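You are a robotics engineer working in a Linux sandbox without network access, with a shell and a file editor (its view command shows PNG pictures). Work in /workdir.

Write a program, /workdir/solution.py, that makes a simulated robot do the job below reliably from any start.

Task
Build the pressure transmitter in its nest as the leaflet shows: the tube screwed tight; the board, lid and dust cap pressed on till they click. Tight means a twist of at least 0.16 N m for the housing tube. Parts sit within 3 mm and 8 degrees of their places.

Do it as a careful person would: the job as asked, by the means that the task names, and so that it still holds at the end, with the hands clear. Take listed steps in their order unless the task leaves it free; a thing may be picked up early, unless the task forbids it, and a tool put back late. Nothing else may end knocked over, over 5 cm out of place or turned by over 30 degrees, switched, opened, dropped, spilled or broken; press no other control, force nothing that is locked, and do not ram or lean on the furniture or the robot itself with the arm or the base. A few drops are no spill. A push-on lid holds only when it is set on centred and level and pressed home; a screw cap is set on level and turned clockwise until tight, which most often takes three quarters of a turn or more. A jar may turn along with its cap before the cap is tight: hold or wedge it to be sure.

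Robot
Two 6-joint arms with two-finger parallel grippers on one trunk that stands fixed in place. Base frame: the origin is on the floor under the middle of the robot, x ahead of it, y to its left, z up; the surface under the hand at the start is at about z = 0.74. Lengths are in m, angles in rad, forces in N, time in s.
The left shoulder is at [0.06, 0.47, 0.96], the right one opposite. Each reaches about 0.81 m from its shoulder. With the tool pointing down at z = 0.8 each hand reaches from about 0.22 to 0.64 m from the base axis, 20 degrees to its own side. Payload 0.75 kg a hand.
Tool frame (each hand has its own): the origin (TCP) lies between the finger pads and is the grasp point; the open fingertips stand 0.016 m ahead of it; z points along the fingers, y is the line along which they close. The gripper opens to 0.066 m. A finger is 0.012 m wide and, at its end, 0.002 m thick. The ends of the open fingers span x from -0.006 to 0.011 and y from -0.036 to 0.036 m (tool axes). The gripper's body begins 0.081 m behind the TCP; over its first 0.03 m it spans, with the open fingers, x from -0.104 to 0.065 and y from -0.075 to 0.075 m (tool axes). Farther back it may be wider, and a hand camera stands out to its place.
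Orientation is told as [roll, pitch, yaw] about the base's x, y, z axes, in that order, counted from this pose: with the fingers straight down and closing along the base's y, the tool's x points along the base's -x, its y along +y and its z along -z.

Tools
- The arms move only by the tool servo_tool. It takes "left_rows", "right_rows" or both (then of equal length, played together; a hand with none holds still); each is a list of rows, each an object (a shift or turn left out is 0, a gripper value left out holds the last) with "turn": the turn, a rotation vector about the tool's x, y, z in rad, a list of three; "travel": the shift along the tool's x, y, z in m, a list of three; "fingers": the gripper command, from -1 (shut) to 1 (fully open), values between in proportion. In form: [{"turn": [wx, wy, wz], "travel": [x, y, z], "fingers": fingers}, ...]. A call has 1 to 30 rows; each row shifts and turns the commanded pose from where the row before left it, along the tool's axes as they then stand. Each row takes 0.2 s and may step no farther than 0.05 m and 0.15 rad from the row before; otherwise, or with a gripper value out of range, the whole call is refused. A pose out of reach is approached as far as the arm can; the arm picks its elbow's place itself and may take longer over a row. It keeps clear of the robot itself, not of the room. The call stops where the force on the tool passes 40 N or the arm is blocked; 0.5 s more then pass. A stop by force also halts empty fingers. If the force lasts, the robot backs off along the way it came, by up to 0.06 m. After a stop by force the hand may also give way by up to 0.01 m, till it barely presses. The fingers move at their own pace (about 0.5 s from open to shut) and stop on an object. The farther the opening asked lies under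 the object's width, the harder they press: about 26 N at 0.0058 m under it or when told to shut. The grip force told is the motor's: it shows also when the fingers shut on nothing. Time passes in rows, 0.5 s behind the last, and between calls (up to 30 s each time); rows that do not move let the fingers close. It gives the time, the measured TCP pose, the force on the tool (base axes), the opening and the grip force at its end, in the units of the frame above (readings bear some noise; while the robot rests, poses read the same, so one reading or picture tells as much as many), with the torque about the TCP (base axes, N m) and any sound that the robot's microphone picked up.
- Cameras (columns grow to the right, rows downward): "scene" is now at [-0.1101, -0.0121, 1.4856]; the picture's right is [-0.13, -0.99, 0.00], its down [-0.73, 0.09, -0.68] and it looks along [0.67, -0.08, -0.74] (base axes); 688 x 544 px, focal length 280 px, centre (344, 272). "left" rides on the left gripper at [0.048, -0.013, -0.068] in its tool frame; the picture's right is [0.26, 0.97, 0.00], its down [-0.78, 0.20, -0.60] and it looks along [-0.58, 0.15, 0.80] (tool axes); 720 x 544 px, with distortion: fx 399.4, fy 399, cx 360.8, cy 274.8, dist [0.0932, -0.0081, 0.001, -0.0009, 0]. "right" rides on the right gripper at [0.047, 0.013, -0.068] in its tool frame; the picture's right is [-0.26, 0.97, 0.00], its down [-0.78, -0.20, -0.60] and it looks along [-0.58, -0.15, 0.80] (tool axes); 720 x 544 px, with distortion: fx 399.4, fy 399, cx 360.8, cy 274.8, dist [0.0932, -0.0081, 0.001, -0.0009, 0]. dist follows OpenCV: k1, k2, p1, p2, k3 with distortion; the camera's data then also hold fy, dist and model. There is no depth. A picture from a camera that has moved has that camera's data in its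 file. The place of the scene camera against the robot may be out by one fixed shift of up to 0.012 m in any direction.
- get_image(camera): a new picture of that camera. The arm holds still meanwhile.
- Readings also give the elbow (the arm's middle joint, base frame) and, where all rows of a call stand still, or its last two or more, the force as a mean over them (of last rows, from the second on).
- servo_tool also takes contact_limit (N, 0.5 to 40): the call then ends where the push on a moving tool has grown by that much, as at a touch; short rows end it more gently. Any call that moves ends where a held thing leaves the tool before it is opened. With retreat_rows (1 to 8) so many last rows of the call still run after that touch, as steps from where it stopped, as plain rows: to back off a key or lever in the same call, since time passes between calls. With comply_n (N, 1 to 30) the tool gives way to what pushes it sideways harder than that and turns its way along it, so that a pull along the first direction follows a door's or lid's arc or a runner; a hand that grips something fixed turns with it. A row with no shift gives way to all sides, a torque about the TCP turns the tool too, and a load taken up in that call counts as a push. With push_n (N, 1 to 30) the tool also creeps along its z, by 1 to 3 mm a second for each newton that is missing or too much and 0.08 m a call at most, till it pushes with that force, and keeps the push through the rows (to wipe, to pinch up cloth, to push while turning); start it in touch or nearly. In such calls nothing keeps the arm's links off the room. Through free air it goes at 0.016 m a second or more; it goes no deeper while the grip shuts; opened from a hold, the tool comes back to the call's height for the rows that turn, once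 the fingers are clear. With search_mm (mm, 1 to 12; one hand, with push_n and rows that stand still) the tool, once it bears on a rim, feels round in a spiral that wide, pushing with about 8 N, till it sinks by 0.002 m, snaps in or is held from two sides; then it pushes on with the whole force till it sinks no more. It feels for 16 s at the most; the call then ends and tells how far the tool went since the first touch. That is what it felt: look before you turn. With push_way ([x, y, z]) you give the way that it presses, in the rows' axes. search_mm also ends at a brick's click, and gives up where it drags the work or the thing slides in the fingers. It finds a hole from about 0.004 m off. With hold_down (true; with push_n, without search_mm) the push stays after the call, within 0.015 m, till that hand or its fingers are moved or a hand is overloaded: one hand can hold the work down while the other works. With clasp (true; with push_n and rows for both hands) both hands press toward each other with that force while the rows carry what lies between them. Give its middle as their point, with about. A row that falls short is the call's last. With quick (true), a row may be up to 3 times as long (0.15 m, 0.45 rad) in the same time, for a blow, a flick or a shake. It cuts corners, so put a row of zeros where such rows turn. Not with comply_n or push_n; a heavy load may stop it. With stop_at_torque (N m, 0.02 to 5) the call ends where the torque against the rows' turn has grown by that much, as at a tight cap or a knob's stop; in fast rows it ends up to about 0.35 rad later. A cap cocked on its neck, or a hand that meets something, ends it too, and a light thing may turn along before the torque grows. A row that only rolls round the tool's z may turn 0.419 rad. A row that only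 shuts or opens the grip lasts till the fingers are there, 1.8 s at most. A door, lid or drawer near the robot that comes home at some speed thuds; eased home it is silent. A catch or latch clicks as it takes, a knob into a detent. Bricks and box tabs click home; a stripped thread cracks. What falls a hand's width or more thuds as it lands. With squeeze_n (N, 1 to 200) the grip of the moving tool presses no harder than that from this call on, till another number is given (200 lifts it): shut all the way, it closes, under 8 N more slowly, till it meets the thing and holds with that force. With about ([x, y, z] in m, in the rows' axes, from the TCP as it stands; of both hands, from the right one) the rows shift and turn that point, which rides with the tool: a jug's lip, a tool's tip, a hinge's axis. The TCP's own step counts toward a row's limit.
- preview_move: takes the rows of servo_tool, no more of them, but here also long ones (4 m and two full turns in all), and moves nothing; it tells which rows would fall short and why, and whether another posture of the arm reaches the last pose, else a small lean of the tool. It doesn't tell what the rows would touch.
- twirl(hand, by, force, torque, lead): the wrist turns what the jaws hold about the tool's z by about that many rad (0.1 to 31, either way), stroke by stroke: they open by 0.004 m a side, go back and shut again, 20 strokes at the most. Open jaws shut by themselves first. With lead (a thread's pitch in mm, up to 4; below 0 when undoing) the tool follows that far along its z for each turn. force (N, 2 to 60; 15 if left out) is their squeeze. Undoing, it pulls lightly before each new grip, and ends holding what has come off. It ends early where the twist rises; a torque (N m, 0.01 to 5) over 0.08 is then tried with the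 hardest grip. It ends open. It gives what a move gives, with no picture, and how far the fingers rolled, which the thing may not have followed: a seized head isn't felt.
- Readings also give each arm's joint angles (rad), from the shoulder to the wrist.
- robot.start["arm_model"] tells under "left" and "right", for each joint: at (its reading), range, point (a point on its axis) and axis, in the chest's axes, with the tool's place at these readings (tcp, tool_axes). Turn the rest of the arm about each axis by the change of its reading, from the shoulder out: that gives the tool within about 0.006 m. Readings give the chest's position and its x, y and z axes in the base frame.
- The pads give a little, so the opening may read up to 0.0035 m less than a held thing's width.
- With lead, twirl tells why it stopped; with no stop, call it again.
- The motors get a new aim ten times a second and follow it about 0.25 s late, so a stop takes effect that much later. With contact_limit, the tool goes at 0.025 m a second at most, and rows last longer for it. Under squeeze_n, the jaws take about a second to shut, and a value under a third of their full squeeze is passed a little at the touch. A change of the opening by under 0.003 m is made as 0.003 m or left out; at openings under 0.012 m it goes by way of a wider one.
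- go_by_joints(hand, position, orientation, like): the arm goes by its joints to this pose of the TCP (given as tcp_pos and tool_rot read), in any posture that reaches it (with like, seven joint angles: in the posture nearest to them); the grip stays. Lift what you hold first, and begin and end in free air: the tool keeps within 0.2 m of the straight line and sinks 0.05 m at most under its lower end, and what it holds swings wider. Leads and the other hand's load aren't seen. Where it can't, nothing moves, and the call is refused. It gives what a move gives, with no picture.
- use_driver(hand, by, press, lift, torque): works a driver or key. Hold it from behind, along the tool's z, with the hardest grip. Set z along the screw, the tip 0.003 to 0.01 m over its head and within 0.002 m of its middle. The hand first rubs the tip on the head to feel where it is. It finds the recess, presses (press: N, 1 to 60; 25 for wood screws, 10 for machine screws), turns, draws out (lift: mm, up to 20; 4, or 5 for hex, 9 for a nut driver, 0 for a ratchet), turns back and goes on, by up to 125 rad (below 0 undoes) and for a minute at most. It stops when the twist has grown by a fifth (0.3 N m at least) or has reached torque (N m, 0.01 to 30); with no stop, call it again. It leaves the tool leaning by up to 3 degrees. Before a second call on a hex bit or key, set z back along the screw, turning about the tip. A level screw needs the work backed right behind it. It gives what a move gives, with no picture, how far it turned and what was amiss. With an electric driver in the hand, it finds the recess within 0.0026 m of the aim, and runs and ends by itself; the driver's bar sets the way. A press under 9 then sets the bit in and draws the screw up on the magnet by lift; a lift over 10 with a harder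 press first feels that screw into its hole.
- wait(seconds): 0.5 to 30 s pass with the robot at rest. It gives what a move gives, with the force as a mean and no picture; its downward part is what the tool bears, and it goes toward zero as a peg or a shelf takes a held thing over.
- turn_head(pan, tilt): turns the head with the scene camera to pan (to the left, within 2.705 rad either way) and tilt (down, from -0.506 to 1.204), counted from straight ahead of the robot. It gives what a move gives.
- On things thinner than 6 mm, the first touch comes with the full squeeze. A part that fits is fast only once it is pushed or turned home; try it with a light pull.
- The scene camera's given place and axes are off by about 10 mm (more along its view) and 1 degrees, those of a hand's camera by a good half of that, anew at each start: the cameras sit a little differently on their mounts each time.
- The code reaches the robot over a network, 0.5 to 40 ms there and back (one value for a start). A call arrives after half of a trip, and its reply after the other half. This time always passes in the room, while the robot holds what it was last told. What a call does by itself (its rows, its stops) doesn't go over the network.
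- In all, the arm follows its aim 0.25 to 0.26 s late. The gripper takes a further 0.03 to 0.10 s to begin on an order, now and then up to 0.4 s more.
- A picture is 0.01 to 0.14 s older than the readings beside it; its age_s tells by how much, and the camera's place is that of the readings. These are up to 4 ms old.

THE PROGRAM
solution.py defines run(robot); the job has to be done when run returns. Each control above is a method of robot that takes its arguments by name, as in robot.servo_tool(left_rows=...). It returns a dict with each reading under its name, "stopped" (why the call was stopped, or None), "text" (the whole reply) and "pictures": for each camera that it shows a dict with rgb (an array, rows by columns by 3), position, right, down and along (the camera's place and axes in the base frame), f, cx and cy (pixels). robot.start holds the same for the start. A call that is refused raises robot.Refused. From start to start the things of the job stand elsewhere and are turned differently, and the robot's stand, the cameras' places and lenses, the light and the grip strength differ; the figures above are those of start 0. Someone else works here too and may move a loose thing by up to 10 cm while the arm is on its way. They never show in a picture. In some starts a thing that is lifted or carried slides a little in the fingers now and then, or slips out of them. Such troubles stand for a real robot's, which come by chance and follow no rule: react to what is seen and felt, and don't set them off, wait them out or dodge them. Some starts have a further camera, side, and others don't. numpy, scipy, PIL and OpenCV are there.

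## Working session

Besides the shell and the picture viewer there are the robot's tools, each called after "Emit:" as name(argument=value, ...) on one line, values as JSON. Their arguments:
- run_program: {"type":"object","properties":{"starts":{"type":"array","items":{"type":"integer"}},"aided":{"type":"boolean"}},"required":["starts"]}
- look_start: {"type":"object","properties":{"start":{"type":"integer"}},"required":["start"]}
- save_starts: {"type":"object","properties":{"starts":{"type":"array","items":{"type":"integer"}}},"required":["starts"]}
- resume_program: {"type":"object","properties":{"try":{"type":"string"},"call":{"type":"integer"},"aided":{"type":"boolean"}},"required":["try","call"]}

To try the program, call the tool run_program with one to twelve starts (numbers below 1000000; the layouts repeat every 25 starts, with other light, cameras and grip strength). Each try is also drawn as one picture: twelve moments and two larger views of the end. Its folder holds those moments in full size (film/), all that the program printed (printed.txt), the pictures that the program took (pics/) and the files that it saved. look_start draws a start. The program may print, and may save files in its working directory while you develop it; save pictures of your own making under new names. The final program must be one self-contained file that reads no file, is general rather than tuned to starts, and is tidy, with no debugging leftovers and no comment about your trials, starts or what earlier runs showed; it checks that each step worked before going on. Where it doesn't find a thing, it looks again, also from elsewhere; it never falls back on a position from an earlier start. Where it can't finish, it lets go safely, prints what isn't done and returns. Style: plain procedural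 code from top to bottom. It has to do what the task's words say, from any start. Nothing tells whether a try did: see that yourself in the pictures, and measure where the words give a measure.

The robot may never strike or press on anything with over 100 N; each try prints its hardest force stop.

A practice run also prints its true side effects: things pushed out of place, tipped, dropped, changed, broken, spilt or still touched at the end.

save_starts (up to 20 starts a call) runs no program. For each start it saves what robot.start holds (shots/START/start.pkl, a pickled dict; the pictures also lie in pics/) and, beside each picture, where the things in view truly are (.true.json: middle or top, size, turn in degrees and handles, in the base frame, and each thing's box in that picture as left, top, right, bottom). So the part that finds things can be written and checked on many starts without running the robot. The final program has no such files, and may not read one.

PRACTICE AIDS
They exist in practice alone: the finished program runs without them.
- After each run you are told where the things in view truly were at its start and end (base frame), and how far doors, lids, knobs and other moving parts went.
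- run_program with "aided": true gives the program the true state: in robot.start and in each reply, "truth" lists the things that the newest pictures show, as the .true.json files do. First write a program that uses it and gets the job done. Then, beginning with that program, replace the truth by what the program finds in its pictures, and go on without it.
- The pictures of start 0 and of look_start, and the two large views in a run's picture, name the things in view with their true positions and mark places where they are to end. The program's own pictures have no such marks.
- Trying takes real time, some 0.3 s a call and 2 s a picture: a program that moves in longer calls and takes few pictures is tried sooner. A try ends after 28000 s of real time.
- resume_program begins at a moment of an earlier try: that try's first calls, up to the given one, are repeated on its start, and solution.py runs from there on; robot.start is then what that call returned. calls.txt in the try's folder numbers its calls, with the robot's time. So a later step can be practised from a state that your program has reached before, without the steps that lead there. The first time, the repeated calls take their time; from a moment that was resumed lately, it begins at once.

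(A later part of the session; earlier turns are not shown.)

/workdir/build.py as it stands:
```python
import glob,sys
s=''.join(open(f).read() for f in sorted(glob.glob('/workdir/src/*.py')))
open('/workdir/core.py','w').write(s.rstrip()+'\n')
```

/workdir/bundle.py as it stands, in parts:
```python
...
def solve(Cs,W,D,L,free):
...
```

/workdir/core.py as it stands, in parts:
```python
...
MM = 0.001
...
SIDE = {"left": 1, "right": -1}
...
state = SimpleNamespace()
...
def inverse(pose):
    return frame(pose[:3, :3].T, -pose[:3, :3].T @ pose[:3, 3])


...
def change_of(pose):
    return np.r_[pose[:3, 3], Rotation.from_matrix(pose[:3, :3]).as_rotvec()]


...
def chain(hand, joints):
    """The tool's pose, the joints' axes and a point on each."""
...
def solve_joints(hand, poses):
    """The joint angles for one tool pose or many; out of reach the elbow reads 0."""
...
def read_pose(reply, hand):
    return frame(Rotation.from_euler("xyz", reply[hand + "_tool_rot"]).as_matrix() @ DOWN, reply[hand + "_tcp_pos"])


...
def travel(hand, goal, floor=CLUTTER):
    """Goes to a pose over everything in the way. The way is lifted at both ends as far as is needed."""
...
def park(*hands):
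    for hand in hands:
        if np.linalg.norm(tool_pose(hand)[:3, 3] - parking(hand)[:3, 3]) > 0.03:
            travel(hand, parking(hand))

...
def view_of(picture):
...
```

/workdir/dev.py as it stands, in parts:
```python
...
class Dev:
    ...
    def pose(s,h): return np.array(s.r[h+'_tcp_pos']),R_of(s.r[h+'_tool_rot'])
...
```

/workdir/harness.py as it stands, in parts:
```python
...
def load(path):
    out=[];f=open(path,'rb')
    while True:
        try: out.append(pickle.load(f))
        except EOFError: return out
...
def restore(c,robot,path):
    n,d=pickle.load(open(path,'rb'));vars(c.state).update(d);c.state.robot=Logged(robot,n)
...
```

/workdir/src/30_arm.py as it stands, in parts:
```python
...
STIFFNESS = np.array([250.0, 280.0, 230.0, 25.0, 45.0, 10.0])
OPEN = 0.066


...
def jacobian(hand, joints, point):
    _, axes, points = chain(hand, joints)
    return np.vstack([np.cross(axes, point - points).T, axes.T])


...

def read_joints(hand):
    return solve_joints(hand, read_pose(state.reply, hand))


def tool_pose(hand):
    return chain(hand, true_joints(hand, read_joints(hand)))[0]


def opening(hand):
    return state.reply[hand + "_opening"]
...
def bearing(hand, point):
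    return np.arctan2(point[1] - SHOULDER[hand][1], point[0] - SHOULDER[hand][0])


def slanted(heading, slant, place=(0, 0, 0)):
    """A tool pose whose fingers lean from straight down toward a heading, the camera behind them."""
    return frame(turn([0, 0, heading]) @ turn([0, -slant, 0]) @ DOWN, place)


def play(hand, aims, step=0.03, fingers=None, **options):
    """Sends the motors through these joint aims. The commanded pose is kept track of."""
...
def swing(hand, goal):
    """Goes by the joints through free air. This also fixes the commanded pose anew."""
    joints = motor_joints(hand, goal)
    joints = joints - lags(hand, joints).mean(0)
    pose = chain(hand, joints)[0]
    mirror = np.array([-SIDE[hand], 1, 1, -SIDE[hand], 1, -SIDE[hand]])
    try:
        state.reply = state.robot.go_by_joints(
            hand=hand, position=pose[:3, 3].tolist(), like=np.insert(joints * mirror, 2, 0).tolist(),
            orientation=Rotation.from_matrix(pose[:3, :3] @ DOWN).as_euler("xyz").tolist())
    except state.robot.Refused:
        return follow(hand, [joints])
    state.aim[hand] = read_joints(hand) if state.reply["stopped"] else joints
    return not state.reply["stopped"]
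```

```bash
cd /workdir && cat > t4.py <<'E'
import core as c, harness as H, numpy as np, pickle
from core import state
n,d=pickle.load(open('runs/011_start1/ck_stock.pkl','rb'));vars(state).update(d)
L=H.load('runs/013_start1/replies.pkl')
print(L[10][2]['text'])
print([ (k,type(v)) for k,v in L[10][2].items()])
print(L[10][2]['left_tcp_pos'],L[10][2]['left_tool_rot'],L[10][2]['left_joint angles'])
for i,(n,k,r) in enumerate(L):
    hand='left'
    if 'left_tcp_pos' in r:
        q=c.solve_joints(hand,c.read_pose(r,hand));ja=np.delete(np.array(r['left_joint angles']),2)*np.array([-1,1,1,-1,1,-1])
        s=f"{i+59} {n} ik-ja {(q-ja)*1000} ja {ja*1000}"
    else: s=f"{i+59} {n}"
    if 'left' in r.get('pictures',{}):
        v=c.view_of(r['pictures']['left']);qc=c.solve_joints(hand,v.pose@c.inverse(state.mount[hand]));s+=f" cam-ja {(qc-ja)*1000}"
    print(s)
E
python3 t4.py | cut -c1-220
```

```text
clock: 111.7
left_tcp_pos: [0.5443, 0.0842, 0.7849]
left_tool_rot: [0.031, -0.305, -0.633]
left_wrist_force: [1.0, -0.6, 2.8]
left_torque: [0.12, 0.22, 0.01]
left_opening: 0.0521
left_gripper_force: 0.1
left_joint angles: [0.688, 0.96, 0.0, 0.981, -0.059, 0.901, 0.087]
left_elbow: [0.2761, 0.292, 1.0843]
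right_tcp_pos: [0.2915, -0.4484, 1.0018]
right_tool_rot: [0.009, 0.038, 0.115]
right_wrist_force: [4.6, 0.7, -0.9]
right_torque: [0.05, -0.07, 0.01]
right_opening: 0.0659
right_gripper_force: 0.0
right_joint angles: [0.086, -0.374, 0.0, 2.143, 0.007, 1.41, -0.031]
right_elbow: [0.006, -0.475, 1.261]
left joints allow a turn about the tool's z of: [3.142, -2.967]
chest position: [-0.0, -0.0001, 0.9602]
chest axes: [[1.0, 0.0, 0.0], [0.0, 1.0, 0.0], [0.0, 0.0, 1.0]]
head pan, tilt: [0.0, 0.949]
[('stopped', <class 'NoneType'>), ('text', <class 'str'>), ('clock', <class 'float'>), ('left_tcp_pos', <class 'list'>), ('left_tool_rot', <class 'list'>), ('left_wrist_force', <class 'list'>), ('left_torque', <class 'li
[0.5443, 0.0842, 0.7849] [0.031, -0.305, -0.633] [0.688, 0.96, 0.0, 0.981, -0.059, 0.901, 0.087]
59 start ik-ja [ 0.61 -0.2  -0.92  0.28 -0.02 -0.05] ja [ -93. -374. 2149.   -2. 1370.  147.]
60 servo_tool ik-ja [ 0.99 -0.58 -0.61 -1.72  0.05  0.33] ja [ -93. -374. 2149.   -0. 1370.  147.]
61 servo_tool ik-ja [ 0.99 -0.58 -0.61 -1.72  0.05  0.33] ja [ -93. -374. 2149.   -0. 1370.  147.]
62 servo_tool ik-ja [ 0.44 -1.41  2.32 -0.51 -2.21 -1.86] ja [-689.  866.  937.   47. 1038.  -73.]
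63 get_image cam-ja [ 0.43  0.32 -1.17  0.26  2.1  -0.94]
64 servo_tool ik-ja [ 0.88 -0.87  0.94 -1.37 -0.48  0.94] ja [-689.  866.  937.   47. 1037.  -73.]
65 servo_tool ik-ja [ 0.15 -0.77 -0.96  0.35  0.35  0.21] ja [-689.  911.  972.   47.  960.  -75.]
66 get_image cam-ja [ 0.34 -0.11 -2.    0.91  1.61 -0.13]
67 servo_tool ik-ja [ 0.84 -1.44  1.14 -1.6  -1.03  1.24] ja [-689.  911.  977.   51.  951.  -75.]
68 servo_tool ik-ja [ 0.31 -0.63  1.42 -0.01 -2.    0.56] ja [-689.  911.  962.   51.  972.  -75.]
69 servo_tool ik-ja [ 0.   -1.73  0.44  1.62 -1.16 -3.23] ja [-688.  960.  981.   59.  901.  -87.]
70 servo_tool ik-ja [ 0.62 -2.65  1.58 -2.21 -2.38  0.13] ja [-688.  962.  983.   51.  895.  -75.]
71 servo_tool ik-ja [ 0.72 -2.42  1.83 -1.51 -1.94 -0.97] ja [-688.  962.  983.   49.  894.  -73.]
72 servo_tool ik-ja [ 0.14 -1.22  2.38 -0.67 -3.07 -1.76] ja [-684.  939.  977.   42.  934.  -63.]
73 servo_tool ik-ja [ 0.59 -1.44  0.76  1.61 -0.61 -2.88] ja [-862.  846. 1047.  -70.  953.  302.]
74 servo_tool ik-ja [ 0.97 -0.56  1.69  0.39  0.73 -1.9 ] ja [-862.  846. 1045.  -70.  949.  302.]
75 servo_tool ik-ja [-0.75  0.29 -2.05 -1.52  1.02 -0.68] ja [-860.  848. 1044.  -70.  949.  302.]
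76 servo_tool ik-ja [ 0.48 -0.01 -0.11  0.52 -1.74 -1.45] ja [-857.  859. 1044.  -73.  937.  309.]
77 servo_tool ik-ja [ 1.47  0.22 -1.19 -1.46  0.7   0.72] ja [-857.  860. 1044.  -73.  937.  309.]
78 servo_tool ik-ja [ 1.49  1.05 -0.86 -1.43  1.56  1.25] ja [-857.  862. 1033.  -73.  942.  307.]
79 servo_tool ik-ja [ 0.92  0.35 -0.36 -0.25 -0.62  1.82] ja [-857.  862. 1047.  -79.  941.  305.]
80 servo_tool ik-ja [-0.38 -1.49  2.1  -1.69 -1.43  0.53] ja [-853.  862. 1031.  -75.  944.  309.]
81 servo_tool ik-ja [-0.19 -0.91  1.    1.08 -0.15 -2.13] ja [-855.  862. 1037.  -72.  941.  307.]
82 get_image cam-ja [ 0.6   0.58 -2.5   1.44  3.61 -0.48]
83 get_image
84 servo_tool ik-ja [-0.78  0.15  0.23 -0.76 -1.28 -1.77] ja [-855.  864. 1052.  -80.  923.  311.]
85 servo_tool ik-ja [-0.01  0.38  0.69 -1.49 -1.47 -0.6 ] ja [-857.  874. 1045.  -73.  922.  309.]
86 servo_tool ik-ja [-0.53  0.02  2.24  0.27 -1.46 -0.5 ] ja [-857.  888. 1037.  -75.  920.  311.]
87 servo_tool ik-ja [-0.7  -1.3   2.18 -1.07 -2.76  1.61] ja [-853.  890. 1049.  -86.  897.  314.]
88 servo_tool ik-ja [-0.63  1.9  -3.46  0.12  3.29 -2.3 ] ja [-857.  892. 1054.  -77.  888.  311.]
89 servo_tool ik-ja [-0.3   1.38 -2.81  0.76  3.48 -2.12] ja [-857.  892. 1054.  -79.  888.  312.]
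90 servo_tool ik-ja [ 0.28 -2.17  5.48  0.2  -6.   -0.54] ja [-857.  890. 1054.  -80.  894.  314.]
91 servo_tool ik-ja [ 0.69 -0.31  3.04 -0.17 -2.54 -0.96] ja [-857.  890. 1045.  -77.  906.  307.]
92 servo_tool ik-ja [-0.84 -2.65  2.2  -1.22 -0.21  2.34] ja [-855.  892. 1052.  -82.  895.  312.]
93 servo_tool ik-ja [-1.03 -1.84  2.09 -0.21 -2.03 -0.58] ja [-855.  892. 1049.  -82.  901.  314.]
94 servo_tool ik-ja [-0.85 -1.6   1.26 -0.07 -0.37 -0.71] ja [-855.  894. 1045.  -82.  904.  316.]
95 get_image cam-ja [ 0.06  0.88 -2.82  0.21  2.78 -0.35]
96 get_image
97 servo_tool ik-ja [-0.89 -0.76 -0.57  0.    0.25 -2.5 ] ja [-855.  894. 1052.  -82.  892.  318.]
98 servo_tool ik-ja [-0.59 -1.54  2.33 -0.7  -2.92 -1.15] ja [-855.  894. 1058.  -82.  883.  314.]
99 servo_tool ik-ja [ 0.66 -2.23  2.14  1.3  -1.31 -1.17] ja [-857.  899. 1052.  -82.  887.  312.]
100 servo_tool ik-ja [ 0.22 -0.97  0.85 -1.3   0.09  1.61] ja [-857.  899. 1051.  -77.  887.  312.]
101 get_image cam-ja [-0.07  1.46 -3.99  0.57  4.36  0.38]
102 get_image
103 servo_tool ik-ja [-0.19  0.09 -1.88  1.58  1.55 -1.11] ja [-855.  899. 1051.  -77.  878.  316.]
104 servo_tool ik-ja [ 0.2  -0.43  1.61 -0.22 -0.62 -0.04] ja [-855.  838. 1012.  -68.  970.  309.]
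105 servo_tool ik-ja [ 0.41 -1.4   3.45 -0.89 -2.06  0.29] ja [-853.  836. 1012.  -70.  970.  314.]
106 get_image cam-ja [ 0.63  0.77 -0.65  0.82  2.7  -0.32]
107 get_image
108 get_image
109 servo_tool ik-ja [-0.42 -1.79  0.94  0.53 -0.65 -1.79] ja [-853.  834. 1011.  -70.  970.  314.]
110 servo_tool ik-ja [ 1.33  0.28 -0.33 -0.03  0.27  0.93] ja [ -89. -377. 2143.    2. 1368.  148.]
```

```bash
cd /workdir && cat > t4.py <<'E'
import core as c, harness as H, numpy as np, pickle
from core import state
n,d=pickle.load(open('runs/011_start1/ck_stock.pkl','rb'));vars(state).update(d)
L=H.load('runs/013_start1/replies.pkl')
for hand in c.HANDS:
  D=[];C=[]
  for i,(n,k,r) in enumerate(L):
    if 'left_tcp_pos' in r:
        ja=np.delete(np.array(r[hand+'_joint angles']),2)*np.array([-c.SIDE[hand],1,1,-c.SIDE[hand],1,-c.SIDE[hand]])
        p=c.read_pose(r,hand);f=c.chain(hand,ja)[0]
        D.append(np.r_[p[:3,3]-f[:3,3],c.change_of(p@c.inverse(f))[3:]]*1000)
        if hand=='right' and 17<i<48: print(i+59,r['clock'],r['right_tcp_pos'],r['right_tool_rot'],r['right_joint angles'])
  D=np.array(D);print(hand,D.mean(0),D.std(0))
for i,(n,k,r) in enumerate(L):
    if n=='get_image': print(i+59,[k for k in r if k!='pictures'],{a:b for a,b in list(r['pictures'].values())[0].items() if a in('position','along','age_s')})
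E
python3 t4.py | cut -c1-220
```

```text
left [ 0.03  0.01  0.24 -0.84 -0.25  0.76] [0.32 0.33 0.45 1.11 0.99 1.11]
77 126.2 [0.3954, -0.0798, 0.8077] [0.072, -0.755, 1.075] [0.75, 0.525, 0.0, 1.953, 1.731, 0.293, -1.984]
78 127.0 [0.3955, -0.0797, 0.8078] [0.072, -0.755, 1.075] [0.75, 0.525, 0.0, 1.953, 1.731, 0.293, -1.984]
79 127.7 [0.3955, -0.0796, 0.8078] [0.072, -0.755, 1.075] [0.75, 0.527, 0.0, 1.953, 1.731, 0.293, -1.984]
80 128.4 [0.3956, -0.0795, 0.8079] [0.072, -0.755, 1.075] [0.75, 0.527, 0.0, 1.953, 1.731, 0.293, -1.984]
81 129.2 [0.3957, -0.0793, 0.808] [0.071, -0.757, 1.075] [0.75, 0.527, 0.0, 1.951, 1.731, 0.295, -1.984]
84 130.2 [0.3957, -0.0792, 0.808] [0.071, -0.757, 1.075] [0.75, 0.527, 0.0, 1.951, 1.731, 0.295, -1.984]
85 130.9 [0.3958, -0.0791, 0.8081] [0.071, -0.757, 1.075] [0.75, 0.527, 0.0, 1.951, 1.731, 0.295, -1.984]
86 131.6 [0.3958, -0.0791, 0.8081] [0.071, -0.757, 1.075] [0.75, 0.527, 0.0, 1.951, 1.731, 0.295, -1.984]
87 132.3 [0.3959, -0.079, 0.8081] [0.071, -0.757, 1.075] [0.75, 0.527, 0.0, 1.951, 1.731, 0.295, -1.984]
88 133.1 [0.3959, -0.079, 0.8081] [0.071, -0.757, 1.075] [0.75, 0.527, 0.0, 1.951, 1.731, 0.295, -1.984]
89 133.8 [0.396, -0.0789, 0.8081] [0.071, -0.757, 1.075] [0.75, 0.527, 0.0, 1.95, 1.731, 0.295, -1.984]
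90 134.5 [0.396, -0.0788, 0.8081] [0.071, -0.757, 1.075] [0.75, 0.527, 0.0, 1.95, 1.731, 0.295, -1.984]
91 135.2 [0.396, -0.0788, 0.8081] [0.071, -0.757, 1.075] [0.75, 0.527, 0.0, 1.95, 1.731, 0.295, -1.984]
92 136.0 [0.3961, -0.0787, 0.8082] [0.071, -0.757, 1.075] [0.75, 0.529, 0.0, 1.95, 1.731, 0.295, -1.984]
93 136.7 [0.3961, -0.0787, 0.8082] [0.071, -0.757, 1.075] [0.75, 0.529, 0.0, 1.95, 1.731, 0.295, -1.984]
94 137.4 [0.3961, -0.0787, 0.8082] [0.071, -0.757, 1.075] [0.75, 0.529, 0.0, 1.95, 1.733, 0.295, -1.984]
97 138.4 [0.3961, -0.0786, 0.8081] [0.071, -0.757, 1.075] [0.75, 0.529, 0.0, 1.95, 1.733, 0.295, -1.984]
98 139.2 [0.3962, -0.0786, 0.8081] [0.071, -0.757, 1.075] [0.75, 0.529, 0.0, 1.95, 1.733, 0.295, -1.984]
99 139.9 [0.3962, -0.0786, 0.8081] [0.071, -0.757, 1.075] [0.75, 0.529, 0.0, 1.95, 1.733, 0.295, -1.984]
100 140.6 [0.3962, -0.0785, 0.8081] [0.071, -0.757, 1.075] [0.75, 0.529, 0.0, 1.95, 1.733, 0.295, -1.984]
103 141.8 [0.3962, -0.0785, 0.8081] [0.071, -0.757, 1.075] [0.75, 0.529, 0.0, 1.948, 1.733, 0.295, -1.984]
104 144.3 [0.3962, -0.0784, 0.808] [0.073, -0.759, 1.075] [0.75, 0.529, 0.0, 1.948, 1.733, 0.295, -1.984]
105 145.3 [0.3962, -0.0784, 0.8079] [0.073, -0.759, 1.075] [0.75, 0.529, 0.0, 1.948, 1.733, 0.295, -1.984]
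right [ 0.04 -0.07  0.24  0.36 -0.15 -0.88] [0.2  0.23 0.38 0.64 1.19 0.93]
63 ['stopped', 'text', 'taken', 'truth'] {'position': array([0.48, 0.11, 0.9 ]), 'along': array([ 0.74, -0.33, -0.59]), 'age_s': 0.034}
66 ['stopped', 'text', 'taken', 'truth'] {'position': array([0.48, 0.11, 0.86]), 'along': array([ 0.74, -0.33, -0.59]), 'age_s': 0.017}
82 ['stopped', 'text', 'taken', 'truth'] {'position': array([0.41, 0.06, 0.87]), 'along': array([ 0.49, -0.64, -0.59]), 'age_s': 0.023}
83 ['stopped', 'text', 'taken', 'truth'] {'position': array([ 0.35, -0.15,  0.82]), 'along': array([ 0.55,  0.81, -0.19]), 'age_s': 0.016}
95 ['stopped', 'text', 'taken', 'truth'] {'position': array([0.41, 0.05, 0.85]), 'along': array([ 0.49, -0.64, -0.59]), 'age_s': 0.043}
96 ['stopped', 'text', 'taken', 'truth'] {'position': array([ 0.35, -0.15,  0.82]), 'along': array([ 0.55,  0.81, -0.19]), 'age_s': 0.022}
101 ['stopped', 'text', 'taken', 'truth'] {'position': array([0.41, 0.05, 0.85]), 'along': array([ 0.49, -0.64, -0.58]), 'age_s': 0.032}
102 ['stopped', 'text', 'taken', 'truth'] {'position': array([ 0.35, -0.15,  0.82]), 'along': array([ 0.55,  0.82, -0.19]), 'age_s': 0.045}
106 ['stopped', 'text', 'taken', 'truth'] {'position': array([0.41, 0.05, 0.89]), 'along': array([ 0.5 , -0.65, -0.57]), 'age_s': 0.034}
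107 ['stopped', 'text', 'taken', 'truth'] {'position': array([ 0.35, -0.15,  0.82]), 'along': array([ 0.55,  0.82, -0.19]), 'age_s': 0.014}
108 ['stopped', 'text', 'taken', 'truth'] {'position': array([-0.12,  0.  ,  1.47]), 'along': array([ 0.58,  0.  , -0.81]), 'age_s': 0.045}
```

```bash
cd /workdir && cat > t4.py <<'E'
import core as c, harness as H, numpy as np, pickle
D=[]
for s in range(25):
  r=pickle.load(open(f'shots/{s}/start.pkl','rb'))
  for hand in c.HANDS:
        ja=np.delete(np.array(r[hand+'_joint angles']),2)*np.array([-c.SIDE[hand],1,1,-c.SIDE[hand],1,-c.SIDE[hand]])
        p=c.read_pose(r,hand);f=c.chain(hand,ja)[0]
        D.append(np.r_[p[:3,3]-f[:3,3],c.change_of(p@c.inverse(f))[3:]]*1000)
  print(s,D[-2],D[-1],r['chest position'] if 'chest position' in r else '')
D=np.array(D);print(D.mean(0),D.std(0))
E
python3 t4.py | tail -12
python3 - <<'E'
p='/workdir/src/30_arm.py';s=open(p).read()
s=s.replace('''def read_joints(hand):
    return solve_joints(hand, read_pose(state.reply, hand))
''','''def read_joints(hand):
    """The motors' angles: their coarse readings, refined by the tool's pose."""
    joints = np.delete(state.reply[hand + "_joint angles"], 2) * MIRROR[hand]
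    rough, read = chain(hand, joints)[0], read_pose(state.reply, hand)
    miss = np.r_[read[:3, 3] - rough[:3, 3], change_of(read @ inverse(rough))[3:]]
    weights = np.array([8, 8, 8, 0.6, 0.6, 0.6])
    rates = weights[:, None] * jacobian(hand, joints, rough[:3, 3])
    return joints + np.linalg.solve(rates.T @ rates + np.eye(6), rates.T @ (weights * miss))
''')
s=s.replace('''OPEN = 0.066
''','''MIRROR = {hand: np.array([-side, 1, 1, -side, 1, -side]) for hand, side in SIDE.items()}
OPEN = 0.066
''')
s=s.replace('''    mirror = np.array([-SIDE[hand], 1, 1, -SIDE[hand], 1, -SIDE[hand]])
''','').replace('joints * mirror','joints * MIRROR[hand]')
open(p,'w').write(s)
E
python3 build.py
cat > solution.py <<'E'
import sys; sys.path.insert(0,'/workdir')
import core as c, harness as H, numpy as np, time
from core import state,shift,MM,inverse
def run(robot):
    H.restore(c,robot,'/workdir/runs/011_start1/ck_stock.pkl');r=state.robot
    hand='left';c.park('right')
    p=state.things['nest'][:3,3]+[0,0,0.09]
    c.travel(hand,c.slanted(c.bearing(hand,p),0.3,p))
    def step(j,d):
        q0=c.read_joints(hand);a=state.aim[hand].copy();a[j]+=d*1e-3;c.play(hand,[a]);out=[(c.read_joints(hand)-state.aim[hand])[j]*1000];dq=(c.read_joints(hand)-q0)*1000
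        for k in range(2):
            state.reply=r.wait(seconds=0.5);out.append((c.read_joints(hand)-state.aim[hand])[j]*1000)
        H.log(j,d,'lag',np.array(out),'dq0',dq,'dq',(c.read_joints(hand)-q0)*1000)
    state.reply=r.wait(seconds=1.0)
    for j,ds in ((4,[10,4,4,4,-4,-4,-4,-4,-4,-4,12,-12]),(3,[10,4,4,-4,-4,-4,-4,-4,10]),(0,[6,2,2,-2,-2,-2,-2,-2,6]),(2,[20,4,4,-6,-6,-6,-4,-4,20,3]),(1,[10,3,3,-20,-8,-8,-4,-4,-4,36,3,3])):
        for d in ds: step(j,d)
E
```

```text
14 [ 0.56 -0.13  0.38  0.39 -0.97  1.92] [-0.28 -0.31  0.16 -0.01  1.33 -0.94] [-0.0002, 0.0002, 0.9602]
15 [-0.01 -0.06  0.44 -0.59 -0.06 -0.47] [ 0.32 -0.21 -0.09 -0.65 -1.22 -1.93] [-0.0001, 0.0001, 0.9599]
16 [-0.52 -0.45  0.67 -0.07  0.76 -0.07] [-0.36  0.12 -0.01  0.57 -1.06  0.04] [-0.0, -0.0001, 0.96]
17 [-0.05 -0.39 -0.01  0.21 -1.16 -1.2 ] [ 0.36 -0.39  0.4  -1.2  -1.76 -2.09] [-0.0, 0.0, 0.9599]
18 [ 0.61  0.07  0.29  0.12 -0.5   2.93] [ 0.27 -0.55  0.35 -0.98 -1.81 -1.93] [-0.0001, 0.0, 0.9601]
19 [-0.3  -0.42  0.54 -0.39 -0.16 -0.05] [-0.19 -0.12  0.42 -0.41 -1.   -0.92] [0.0, -0.0001, 0.9598]
20 [ 0.27 -0.27  0.28  0.07 -1.21  1.1 ] [ 0.21 -0.34  0.02  0.03  0.47 -2.02] [0.0, 0.0001, 0.9597]
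21 [ 0.01  0.13  0.36  0.3   1.01 -0.72] [ 0.21 -0.45  0.15 -1.65 -0.22 -0.93] [0.0001, -0.0002, 0.96]
22 [ 0.01 -0.17  0.35 -0.65  0.56 -0.06] [-0.21  0.02  0.54  1.38 -0.71 -0.2 ] [0.0001, 0.0001, 0.9601]
23 [-0.13 -0.73  0.59 -1.57 -1.8   0.06] [-0.06  0.18  0.39 -0.78 -1.47  0.07] [-0.0001, 0.0, 0.9599]
24 [ 0.19 -0.28  0.32 -1.04 -0.32  1.83] [-0.26  0.04  0.62  1.28 -1.97 -0.92] [-0.0001, -0.0, 0.9599]
[ 0.14 -0.1   0.26 -0.13 -0.83 -0.14] [0.28 0.24 0.27 0.77 0.96 1.28]
```

Emit:
resume_program(try="011_start1", call=59)

```text
start 1: the program ran to its end; ended at 249 s after 159 calls; force stops 0; side effects: none; picture: runs/014_start1/film.png
truly, at the start (base frame, m): pressure port middle [0.543, 0.083, 0.766], turned -62.0 degrees; sealing gasket middle [0.438, 0.134, 0.772], turned -91.0 degrees; measuring cell middle [0.451, 0.256, 0.747], turned -76.0 degrees; board carrier middle [0.513, -0.044, 0.752], turned 55.0 degrees; circuit board middle [0.438, 0.099, 0.781], turned -91.0 degrees; housing tube middle [0.414, -0.259, 0.761], turned -66.0 degrees; connector lid middle [0.445, -0.16, 0.754], turned 113.0 degrees; dust cap middle [0.515, -0.115, 0.748], turned 138.0 degrees; parts holder middle [0.438, 0.144, 0.757], turned -91.0 degrees
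truly, at the end (base frame, m): pressure port middle [0.543, 0.083, 0.766], turned -62.0 degrees; sealing gasket middle [0.438, 0.134, 0.772], turned -91.0 degrees; measuring cell middle [0.451, 0.256, 0.747], turned -76.0 degrees; board carrier middle [0.513, -0.044, 0.752], turned 55.0 degrees; circuit board middle [0.438, 0.099, 0.781], turned -91.0 degrees; housing tube middle [0.414, -0.259, 0.761], turned -66.0 degrees; connector lid middle [0.445, -0.16, 0.754], turned 113.0 degrees; dust cap middle [0.515, -0.115, 0.748], turned 138.0 degrees; parts holder middle [0.438, 0.144, 0.757], turned -91.0 degrees; transmitter leaflet middle [0.712, -0.105, 0.873], turned -88.0 degrees
```

```bash
cd /workdir && cat runs/014_start1/log.txt
```

```text
4 10 lag [-2.47  2.99  2.74] dq0 [-0.31  2.74 -4.17 -0.09  0.7  -0.06] dq [-0.2   4.61 -8.11 -0.09  5.91 -0.27]
4 4 lag [-0.55 -0.63 -0.7 ] dq0 [-0.    0.46 -0.93 -0.    0.7   0.  ] dq [ 0.28  1.02 -1.29 -0.32  0.56  0.12]
4 4 lag [-4.78 -4.86 -4.38] dq0 [ 0.    0.16 -0.   -0.   -0.08 -0.  ] dq [0.05 0.2  0.74 0.02 0.32 0.01]
4 4 lag [-4.19 -4.27 -4.27] dq0 [ 0.18  0.58 -0.92  0.25  4.19  0.3 ] dq [ 0.    0.74 -0.92  0.94  4.11  0.15]
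4 -4 lag [1.73 2.32 2.43] dq0 [-0.03  0.09  0.08 -0.07  2.   -0.24] dq [-0.02  1.04 -1.6  -0.06  2.7  -0.24]
4 -4 lag [6.46 6.2  5.95] dq0 [ 0.14 -0.02  0.03  0.23  0.02  0.51] dq [ 0.17  0.33 -0.55  0.25 -0.48  0.52]
4 -4 lag [8.2  7.48 7.22] dq0 [ 0.02  0.68 -1.26  0.26 -1.75 -5.  ] dq [-0.29  0.21 -0.45  0.17 -2.73 -5.07]
4 -4 lag [5.25 5.44 5.36] dq0 [-0.23  0.45 -0.77 -0.39 -5.98 -0.55] dq [-0.09  1.07 -1.2  -0.16 -5.86 -0.05]
4 -4 lag [9.6  9.35 9.17] dq0 [ 0.11  0.31 -0.6   0.03  0.24  0.02] dq [ 0.15  0.5  -1.18  0.04 -0.19  0.03]
4 -4 lag [6.57 7.12 6.86] dq0 [ 0.16 -0.15  0.54 -1.22 -6.6  -0.33] dq [ 0.15  0.48 -0.95 -0.19 -6.31 -0.24]
4 12 lag [1.41 1.58 1.58] dq0 [-0.15  0.41 -0.44 -0.    6.55 -0.24] dq [-0.22  0.88 -0.89  0.17  6.72  0.22]
4 -12 lag [12.22 10.36 10.1 ] dq0 [ 0.39  0.33 -0.65 -1.3  -1.35 -0.24] dq [ 0.21  0.42 -0.76 -1.19 -3.47 -0.32]
3 10 lag [-2.24  1.27  1.27] dq0 [ 0.24  0.22 -0.57 10.69 -7.27 -1.53] dq [ 0.09  0.56 -0.32 14.21 -7.32 -1.59]
3 4 lag [-2.72 -2.71 -2.71] dq0 [ 0.06  0.44 -0.84  0.01  3.3  -0.2 ] dq [ 0.07  1.07 -2.29  0.01  3.96 -0.19]
3 4 lag [-6.71 -6.68 -6.7 ] dq0 [0. 0. 0. 0. 0. 0.] dq [ 0.02  0.18 -0.29  0.01 -0.25  0.  ]
3 -4 lag [-2.67 -2.67 -2.65] dq0 [ 0.11  0.31 -0.6   0.03  0.24  0.02] dq [ 0.2   0.37 -0.44  0.06  0.3   0.04]
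3 -4 lag [1.35 1.35 1.35] dq0 [ 0.    0.16  0.   -0.   -0.08 -0.  ] dq [-0.    0.64 -0.46  0.    0.09 -0.  ]
3 -4 lag [5.48 5.62 5.62] dq0 [-0.03  0.16 -0.    0.12 -0.07 -2.  ] dq [-0.21  0.49 -0.57  0.26  1.11 -1.56]
3 -4 lag [-0.18 -0.16 -0.16] dq0 [-0.34 -0.06  0.15 -9.8  -3.76  3.52] dq [-0.27 -0.16  1.77 -9.78 -5.19  3.53]
3 -4 lag [3.9  3.89 3.86] dq0 [0.06 0.25 0.37 0.06 0.41 0.02] dq [-0.07  0.31  0.79  0.02  0.62 -0.01]
3 10 lag [-6.14 -6.12 -6.09] dq0 [ 0.    0.16 -0.   -0.   -0.08 -0.  ] dq [ 0.18 -0.01  1.25  0.05 -0.75  0.04]
0 6 lag [-0.9  -0.12 -0.13] dq0 [ 4.26  0.2   0.21  0.37 -0.    3.23] dq [5.03 0.51 0.2  0.11 0.15 4.95]
0 2 lag [-1.78 -1.58 -1.58] dq0 [ 0.34 -0.06  0.1   2.12  0.08 -5.17] dq [ 0.55 -0.07  0.13  2.18  0.1  -5.13]
0 2 lag [-3.07 -2.12 -2.02] dq0 [ 0.52  0.05 -0.08  0.15 -0.07  0.11] dq [ 1.56 -0.01  0.01 -0.13  0.01 -0.09]
0 -2 lag [0.09 0.09 0.04] dq0 [ 0.11  0.08 -0.13  0.03 -0.12  0.02] dq [ 0.07  0.24 -0.13  0.22 -0.2  -0.02]
0 -2 lag [2.65 2.65 2.38] dq0 [ 0.61  0.28  0.07  0.18 -0.1   0.13] dq [ 0.34  0.53 -0.54  0.85  0.09 -0.04]
0 -2 lag [4.4  4.37 4.28] dq0 [ 0.02  0.08 -0.13  0.33 -0.12 -1.52] dq [-0.1   0.63 -1.22  0.42  0.43  2.39]
0 -2 lag [5.28 5.14 4.97] dq0 [-1.   -0.12  0.19  0.11  0.17 -0.27] dq [-1.3   0.17 -0.28  0.11 -0.24 -0.09]
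0 -2 lag [4.95 4.66 4.56] dq0 [-2.02 -0.23  0.65 -0.21  0.49  0.02] dq [-2.41  0.06 -0.4  -0.32  1.42 -0.06]
0 6 lag [-1.22 -1.13 -1.04] dq0 [ 0.22 -0.02  0.03 -0.    0.02  1.04] dq [ 0.4  -0.13  1.05  0.05 -1.02  1.08]
2 20 lag [1.34 1.1  0.39] dq0 [ 0.26 -0.14 19.77  1.84 -2.1  -5.05] dq [ 0.6   0.24 18.82  2.06  4.74 -4.94]
2 4 lag [-3.74 -3.03 -2.88] dq0 [ 0.11  0.08 -0.13  0.03 -0.11  0.02] dq [ 0.21 -0.1   0.73  0.06 -1.22  0.04]
2 4 lag [2.24 3.79 3.79] dq0 [-0.14 -0.29  9.12 -0.22 -7.68 -0.02] dq [-0.09 -0.32 10.67 -0.17 -7.92  0.  ]
2 -6 lag [10.16  5.49  5.34] dq0 [ 0.03 -0.33  0.37  0.11  5.36  0.03] dq [ 0.17  0.19 -4.45  0.07  7.05  0.05]
2 -6 lag [8.1  7.81 7.53] dq0 [ 0.06  0.3  -3.24  2.04 -1.26  0.2 ] dq [ 0.1   0.15 -3.81  2.06 -1.51  0.21]
2 -6 lag [5.29 4.7  3.44] dq0 [-0.15  0.01 -8.24 -0.11  5.59 -0.03] dq [  0.1   -0.07 -10.09  -4.01   4.7    1.55]
2 -4 lag [6.8  7.35 7.22] dq0 [-0.26  0.18 -0.63  1.92 -3.63  0.12] dq [-0.24 -0.22 -0.21  1.93 -4.88  0.13]
2 -4 lag [10.24  5.25  5.  ] dq0 [ 0.32 -0.31 -0.98  0.07  0.89  0.06] dq [ 0.27  0.32 -6.22 -0.    2.45  0.05]
2 20 lag [-0.34  2.12  2.41] dq0 [-0.11  0.02 14.66  0.21 -2.37  0.01] dq [ 0.02  0.27 17.41  0.27 -3.92  0.04]
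2 3 lag [5.96 7.32 7.32] dq0 [ 0.43  0.08  6.56 -0.19 -3.27  0.16] dq [ 0.51 -0.14  7.91 -0.16 -3.85  0.17]
1 10 lag [10.14 10.43 10.5 ] dq0 [ 0.55 -0.12  0.45 -3.11  0.67  2.83] dq [ 1.54  0.24  0.67 -3.61  0.63  2.65]
1 3 lag [13.1  13.64 13.81] dq0 [-0.15  5.6  -3.01  0.34  6.62 -0.02] dq [-0.22  6.31 -4.38  0.32  6.95 -0.04]
1 3 lag [10.89 11.14 11.3 ] dq0 [ 0.11  0.08 -0.13  0.03 -0.11  0.02] dq [ 0.11  0.49  0.55  0.03 -1.61  0.02]
1 -20 lag [31.19 31.03 30.61] dq0 [ 0.18 -0.11  0.19  0.46  0.14  0.49] dq [ 0.14 -0.68 -0.21  1.19  0.2   0.37]
1 -8 lag [38.47 37.72 36.95] dq0 [-0.13 -0.15  0.28  1.8  -0.12 -0.32] dq [ 0.01 -1.67  2.12  2.25 -2.14 -0.35]
1 -8 lag [35.93 35.44 34.54] dq0 [-0.1  -9.02 -0.62 -0.1  -0.65 -0.82] dq [ -0.1  -10.41   0.89  -0.1   -1.74  -0.82]
1 -4 lag [38.16 38.48 37.42] dq0 [-0.04 -0.38  0.24 -0.01  1.16 -0.01] dq [-0.06 -1.12 -1.48 -0.04  1.18 -0.01]
1 -4 lag [40.66 39.41 38.88] dq0 [ 0.09 -0.76 -3.64  0.05  5.69  0.04] dq [ 0.18 -2.54 -3.11 -0.03  3.72  0.03]
1 -4 lag [42.5  41.39 41.17] dq0 [-0.05 -0.38 -0.2   0.03  2.07  0.  ] dq [-0.21 -1.71 -1.17 -0.06  2.65 -0.04]
1 36 lag [ 9.06 10.21 10.37] dq0 [ 0.09  3.89 -0.73 -1.77 -0.34  0.31] dq [ 0.04  5.2  -0.71 -1.74  0.01  0.31]
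1 3 lag [7.53 7.86 7.71] dq0 [ 0.    0.16 -0.   -0.   -0.08 -0.  ] dq [-0.57  0.33  0.26  1.31 -0.02 -0.34]
1 3 lag [6.21 8.12 8.32] dq0 [ 0.25  1.5   3.39  0.03 -6.87  0.03] dq [ 0.22  3.61  2.75  0.07 -6.44  0.03]
```

```bash
cd /workdir && cat > solution.py <<'E'
import sys; sys.path.insert(0,'/workdir')
import core as c, harness as H, numpy as np, time
from core import state,shift,MM,inverse
def run(robot):
    H.restore(c,robot,'/workdir/runs/011_start1/ck_stock.pkl');r=state.robot
    hand='left';c.park('right')
    p=state.things['nest'][:3,3]+[0,0,0.09]
    c.travel(hand,c.slanted(c.bearing(hand,p),0.3,p))
    def step(j,d):
        q0=c.read_joints(hand);a=state.aim[hand].copy();a[j]+=d*1e-3
        e=np.zeros(6);e[1]=0.008*(1 if (q0-a)[1]>0.025 else -1)
        c.play(hand,[a+e,a,a+e,a,a+e,a]);out=[(c.read_joints(hand)-state.aim[hand])[j]*1000];dq=(c.read_joints(hand)-q0)*1000
        for k in range(1):
            state.reply=r.wait(seconds=0.5);out.append((c.read_joints(hand)-state.aim[hand])[j]*1000)
        H.log(j,d,'lag',np.array(out),'dq0',dq,'dq',(c.read_joints(hand)-q0)*1000)
    state.reply=r.wait(seconds=1.0)
    for j,ds in ((4,[0,0,10,4,4,4,-4,-4,-4,-4,-4,-4,12,-12]),(3,[10,4,4,-4,-4,-4,-4,-4,10]),(0,[6,1,1,1,-2,-2,-2,-2,-1,-1,6]),(2,[20,2,2,2,-6,-6,-6,-2,-2,20,3]),(1,[10,2,2,2,-20,-8,-8,-2,-2,-2,36,3,3])):
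        for d in ds: step(j,d)
E
```

```text
(no output)
```

Emit:
resume_program(try="011_start1", call=59)

```text
start 1: the program ran to its end; ended at 266 s after 119 calls; force stops 0; side effects: none; picture: runs/015_start1/film.png
truly, at the start (base frame, m): pressure port middle [0.543, 0.083, 0.766], turned -62.0 degrees; sealing gasket middle [0.438, 0.134, 0.772], turned -91.0 degrees; measuring cell middle [0.451, 0.256, 0.747], turned -76.0 degrees; board carrier middle [0.513, -0.044, 0.752], turned 55.0 degrees; circuit board middle [0.438, 0.099, 0.781], turned -91.0 degrees; housing tube middle [0.414, -0.259, 0.761], turned -66.0 degrees; connector lid middle [0.445, -0.16, 0.754], turned 113.0 degrees; dust cap middle [0.515, -0.115, 0.748], turned 138.0 degrees; parts holder middle [0.438, 0.144, 0.757], turned -91.0 degrees
truly, at the end (base frame, m): pressure port middle [0.543, 0.083, 0.766], turned -62.0 degrees; sealing gasket middle [0.438, 0.134, 0.772], turned -91.0 degrees; measuring cell middle [0.451, 0.256, 0.747], turned -76.0 degrees; circuit board middle [0.438, 0.099, 0.781], turned -91.0 degrees; housing tube middle [0.414, -0.259, 0.761], turned -66.0 degrees; connector lid middle [0.445, -0.16, 0.754], turned 113.0 degrees; dust cap middle [0.515, -0.115, 0.748], turned 138.0 degrees; parts holder middle [0.438, 0.144, 0.757], turned -91.0 degrees; transmitter leaflet middle [0.712, -0.105, 0.873], turned -88.0 degrees
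```

```bash
cd /workdir && cat runs/015_start1/log.txt
```

```text
4 0 lag [-0.07  4.28] dq0 [-0.12  5.44 -9.71  2.3  -2.61  0.08] dq [ -0.05   7.48 -12.6    1.87   1.74  -0.07]
4 0 lag [-2.73 -2.89] dq0 [-0.1   0.66 -2.01 -0.2  -7.02  1.68] dq [-0.1   0.98 -2.01 -0.2  -7.17  1.68]
4 10 lag [1.21 1.37] dq0 [ 0.25  0.83 -0.33 -2.95 14.1   2.81] dq [ 0.53  1.3  -0.93 -3.28 14.26  2.93]
4 4 lag [ 0.41 -0.37] dq0 [ 0.13 -0.02 -2.21 -0.01  3.05 -0.2 ] dq [ 0.29  0.23 -1.66 -0.3   2.27  0.12]
4 4 lag [5.8  4.43] dq0 [ 1.02  0.1  -1.57  0.78 10.17 -0.05] dq [ 0.93  0.1  -1.02  0.75  8.8  -0.07]
4 4 lag [2.04 1.96] dq0 [ 0.13  0.66 -1.06 -0.15  1.6  -2.91] dq [ 0.13  0.82 -1.06 -0.15  1.52 -2.91]
4 -4 lag [2.89 1.86] dq0 [-0.05  0.32  0.19  0.98 -3.07 -0.43] dq [-0.05  0.5   1.12  0.98 -4.1  -0.43]
4 -4 lag [-0.03  0.01] dq0 [-0.06  0.26  4.05  1.47 -5.89 -0.23] dq [-0.12  0.33  4.22  2.04 -5.85  0.18]
4 -4 lag [3.4  3.36] dq0 [ 0.15  0.27 -1.6  -1.98 -0.61  0.06] dq [ 0.26  0.19 -1.74 -1.95 -0.65  0.09]
4 -4 lag [4.96 3.08] dq0 [ 0.23  0.06 -4.38 -0.81 -2.4   0.13] dq [ 0.1   0.21 -4.04 -0.7  -4.28  0.58]
4 -4 lag [1.93 1.95] dq0 [-0.08  0.75 -2.17  0.82 -5.15  0.54] dq [-0.14  1.05 -1.88  0.89 -5.14  0.77]
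4 -4 lag [6.24 6.38] dq0 [ 0.4   0.01 -0.03  0.16  0.3   0.09] dq [ 0.3   0.49 -0.66  0.13  0.43  0.07]
4 12 lag [7.4  6.36] dq0 [-0.57 -0.29 -2.79 -1.36 13.02  1.84] dq [-0.56 -0.41 -2.15 -1.35 11.98  1.85]
4 -12 lag [-2.3  -0.95] dq0 [  0.35   0.3    7.6    0.14 -20.66  -0.28] dq [  0.42   0.75   7.09  -1.94 -19.31   1.78]
3 10 lag [-6.11 -6.11] dq0 [ 0.03 -0.42 -2.85  8.56  3.09 -0.02] dq [ 0.03  0.21 -3.31  8.57  3.18 -0.02]
3 4 lag [-8.79 -2.9 ] dq0 [ 1.31  0.36 -0.49  1.32  0.49  1.87] dq [ 0.89  0.89 -2.09  7.2   5.83 -1.5 ]
3 4 lag [-6.53 -6.53] dq0 [ 0.13  0.05 -3.33  0.37  0.5  -0.04] dq [ 0.13  0.37 -3.33  0.37  0.34 -0.04]
3 -4 lag [-1.56 -1.59] dq0 [-0.18 -0.46  0.13  0.97 -5.56 -0.25] dq [-0.29 -0.07  0.27  0.94 -5.68 -0.27]
3 -4 lag [-0.72 -0.74] dq0 [ 0.16  0.17  0.44 -3.12  2.22  0.02] dq [ 0.07  0.34  0.99 -3.15  0.77  0.  ]
3 -4 lag [-1.62 -0.93] dq0 [ 0.39  0.56 -0.88 -4.88 -0.05  0.07] dq [ 0.22  0.72 -0.88 -4.18 -0.13 -0.08]
3 -4 lag [-4.51 -4.5 ] dq0 [ 0.14  0.3   2.21 -7.58 -1.72  0.41] dq [ 0.12  0.31  2.46 -7.57 -1.42  0.41]
3 -4 lag [-2.55 -2.56] dq0 [ 0.27  0.22  0.11 -2.06 -3.01 -0.15] dq [ 0.26  0.53  0.4  -2.06 -3.   -0.15]
3 10 lag [-5.5 -5.5] dq0 [-0.07 -0.48 -7.34  7.06 11.43 -2.26] dq [-0.01  0.06 -7.82  7.06  9.88 -2.25]
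0 6 lag [0.85 0.92] dq0 [ 3.84  0.05  0.89  2.16  4.17 -2.77] dq [ 3.91  0.58  0.39  2.12  2.13 -2.77]
0 1 lag [-0.06  0.14] dq0 [ 0.02  0.32 -1.23  0.    0.61  0.01] dq [ 0.22  0.46 -1.21  0.06  0.55  0.05]
0 1 lag [0.55 0.47] dq0 [ 1.41  0.34 -3.56  0.05  0.38  1.81] dq [ 1.33  0.57 -3.4   0.77  0.36  1.68]
0 1 lag [0.46 0.65] dq0 [  1.    -0.15   9.47  -0.29 -11.35   1.  ] dq [  1.18  -0.47  10.72  -0.24 -11.93   1.04]
0 -2 lag [3.07 3.07] dq0 [ 0.43  0.74 -0.11  0.19  2.58  0.11] dq [ 0.43  0.9  -0.11  0.19  2.5   0.11]
0 -2 lag [3.25 3.16] dq0 [-1.83 -0.29 -8.47  1.95  7.95 -4.92] dq [-1.92 -0.04 -8.63  1.92  7.74 -4.94]
0 -2 lag [2.35 2.34] dq0 [-2.8   0.37 -0.44  0.31 -1.59 -2.73] dq [-2.81  0.73 -0.52  0.35 -1.5  -2.72]
0 -2 lag [3.11 3.08] dq0 [-1.24 -0.2   2.15 -2.12 -2.29  2.93] dq [-1.27 -0.09  2.23 -2.5  -2.11  2.99]
0 -1 lag [3.82 3.73] dq0 [ -0.26   1.72 -11.23   0.38  12.76  -0.07] dq [ -0.35   1.97 -11.38   0.36  12.54  -0.09]
0 -1 lag [2.42 2.08] dq0 [ -2.31  -0.23  11.51  -0.4  -14.49   1.64] dq [ -2.65   0.05  11.83  -0.46 -14.13   1.58]
0 6 lag [-1.29 -1.13] dq0 [ 2.63  5.66 -6.66  0.36  5.03  0.4 ] dq [ 2.79  5.27 -5.56  0.22  4.39 -0.05]
2 20 lag [-16.96 -17.39] dq0 [ 0.66  0.68 17.53 -0.12  6.13  0.35] dq [ 0.86  0.98 17.09 -0.06  6.4   0.39]
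2 2 lag [-13.82 -13.66] dq0 [ 0.08 -0.04  5.57 -0.02 -6.65 -0.01] dq [ 0.17 -0.13  5.73  0.01 -6.52  0.01]
2 2 lag [-8.94 -8.94] dq0 [-0.24  0.37  6.72  0.09 -1.87 -0.02] dq [-0.24  0.37  6.72  0.09 -1.87 -0.02]
2 2 lag [-9.24 -9.08] dq0 [ 0.01 -0.09  1.7  -0.04 -2.45 -0.01] dq [ 0.11 -0.18  1.86 -0.01 -2.31  0.01]
2 -6 lag [-12.88 -12.97] dq0 [ 0.18  0.71 -9.79 -0.22 10.2   1.58] dq [ 0.92  0.6  -9.89 -2.61 10.05  2.85]
2 -6 lag [-7.76 -7.76] dq0 [-0.01 -0.24 -0.79  1.71 -6.77  0.19] dq [-0.01 -0.41 -0.79  1.71 -6.69  0.19]
2 -6 lag [-14.58 -15.3 ] dq0 [ -0.21  -0.13 -12.82  -2.23   8.34  -0.24] dq [ -0.14   0.1  -13.54  -2.43   8.41  -0.2 ]
2 -2 lag [-8.45 -8.45] dq0 [  0.25   0.52   4.85   2.2  -12.22  -1.06] dq [  0.16   0.36   4.85   2.37 -12.14  -1.1 ]
2 -2 lag [-13.68 -15.26] dq0 [-0.18 -0.05 -7.23 -0.21 10.59  0.02] dq [-0.17  0.22 -8.81 -0.21 11.86  0.02]
2 20 lag [-7.43 -7.71] dq0 [-0.06 -0.13 27.83  0.21 -7.04  0.07] dq [-0.04 -0.46 27.55  0.22 -7.04  0.08]
2 3 lag [-17.39 -18.62] dq0 [ 0.2   0.28 -6.68  0.96  9.05 -2.04] dq [ 0.01  0.59 -7.92  0.9   9.65 -2.08]
1 10 lag [23.05 25.18] dq0 [ -0.02   0.72   2.72   0.06 -11.26  -0.08] dq [-0.41  2.85  3.75  0.04 -8.75 -0.14]
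1 2 lag [23.81 24.61] dq0 [-0.23  0.62 -0.54  1.82  3.38 -1.77] dq [-0.03  1.42 -0.77  1.88  3.19 -1.72]
1 2 lag [22.99 25.11] dq0 [ 0.38  0.39  0.09  0.58 -7.31 -1.78] dq [ 0.34  2.5   0.23  0.2  -3.95 -1.94]
1 2 lag [24.94 26.06] dq0 [-0.15  1.84 -4.04 -2.67 -1.25  0.07] dq [-0.4   2.95 -3.28 -2.63  1.1   0.04]
1 -20 lag [46.12 45.79] dq0 [-0.17  0.06 -0.64  2.34  1.28 -1.12] dq [-0.18 -0.27 -0.63  2.43  1.45 -1.39]
1 -8 lag [53.55 52.85] dq0 [ 0.35 -0.24  5.6  -1.76 -4.07  0.35] dq [ 0.38 -0.94  5.43 -1.79 -4.15  0.34]
1 -8 lag [59.44 59.08] dq0 [-0.25 -1.41 -1.55  0.17  3.4   4.63] dq [ 0.28 -1.77 -2.45  0.29  4.21  4.73]
1 -2 lag [55.45 55.33] dq0 [-0.37 -5.63  0.51 -0.21 -0.86 -0.09] dq [-0.26 -5.75 -0.54 -0.18  0.06 -0.07]
1 -2 lag [56.83 56.18] dq0 [-0.22 -0.5  -3.47 -0.02  5.99 -0.03] dq [-0.21 -1.15 -3.74 -0.02  6.16 -0.02]
1 -2 lag [57.23 56.54] dq0 [ 0.33 -0.95 -2.33  2.21 -1.9  -1.23] dq [ 0.   -1.63 -1.64  3.99 -2.69 -1.58]
1 36 lag [27.   27.89] dq0 [ 0.16  6.45 -1.75 -4.03  1.31  0.15] dq [ 0.27  7.35 -1.91 -4.    0.78  0.17]
1 3 lag [25.38 25.64] dq0 [-0.23  0.49  1.79  0.03 -6.71 -0.11] dq [-0.15  0.75  1.89  0.08 -6.61 -0.09]
1 3 lag [28.38 28.53] dq0 [-0.33  5.74 -2.69 -0.14  5.09 -0.01] dq [-0.22  5.89 -2.12 -0.11  3.65  0.02]
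```

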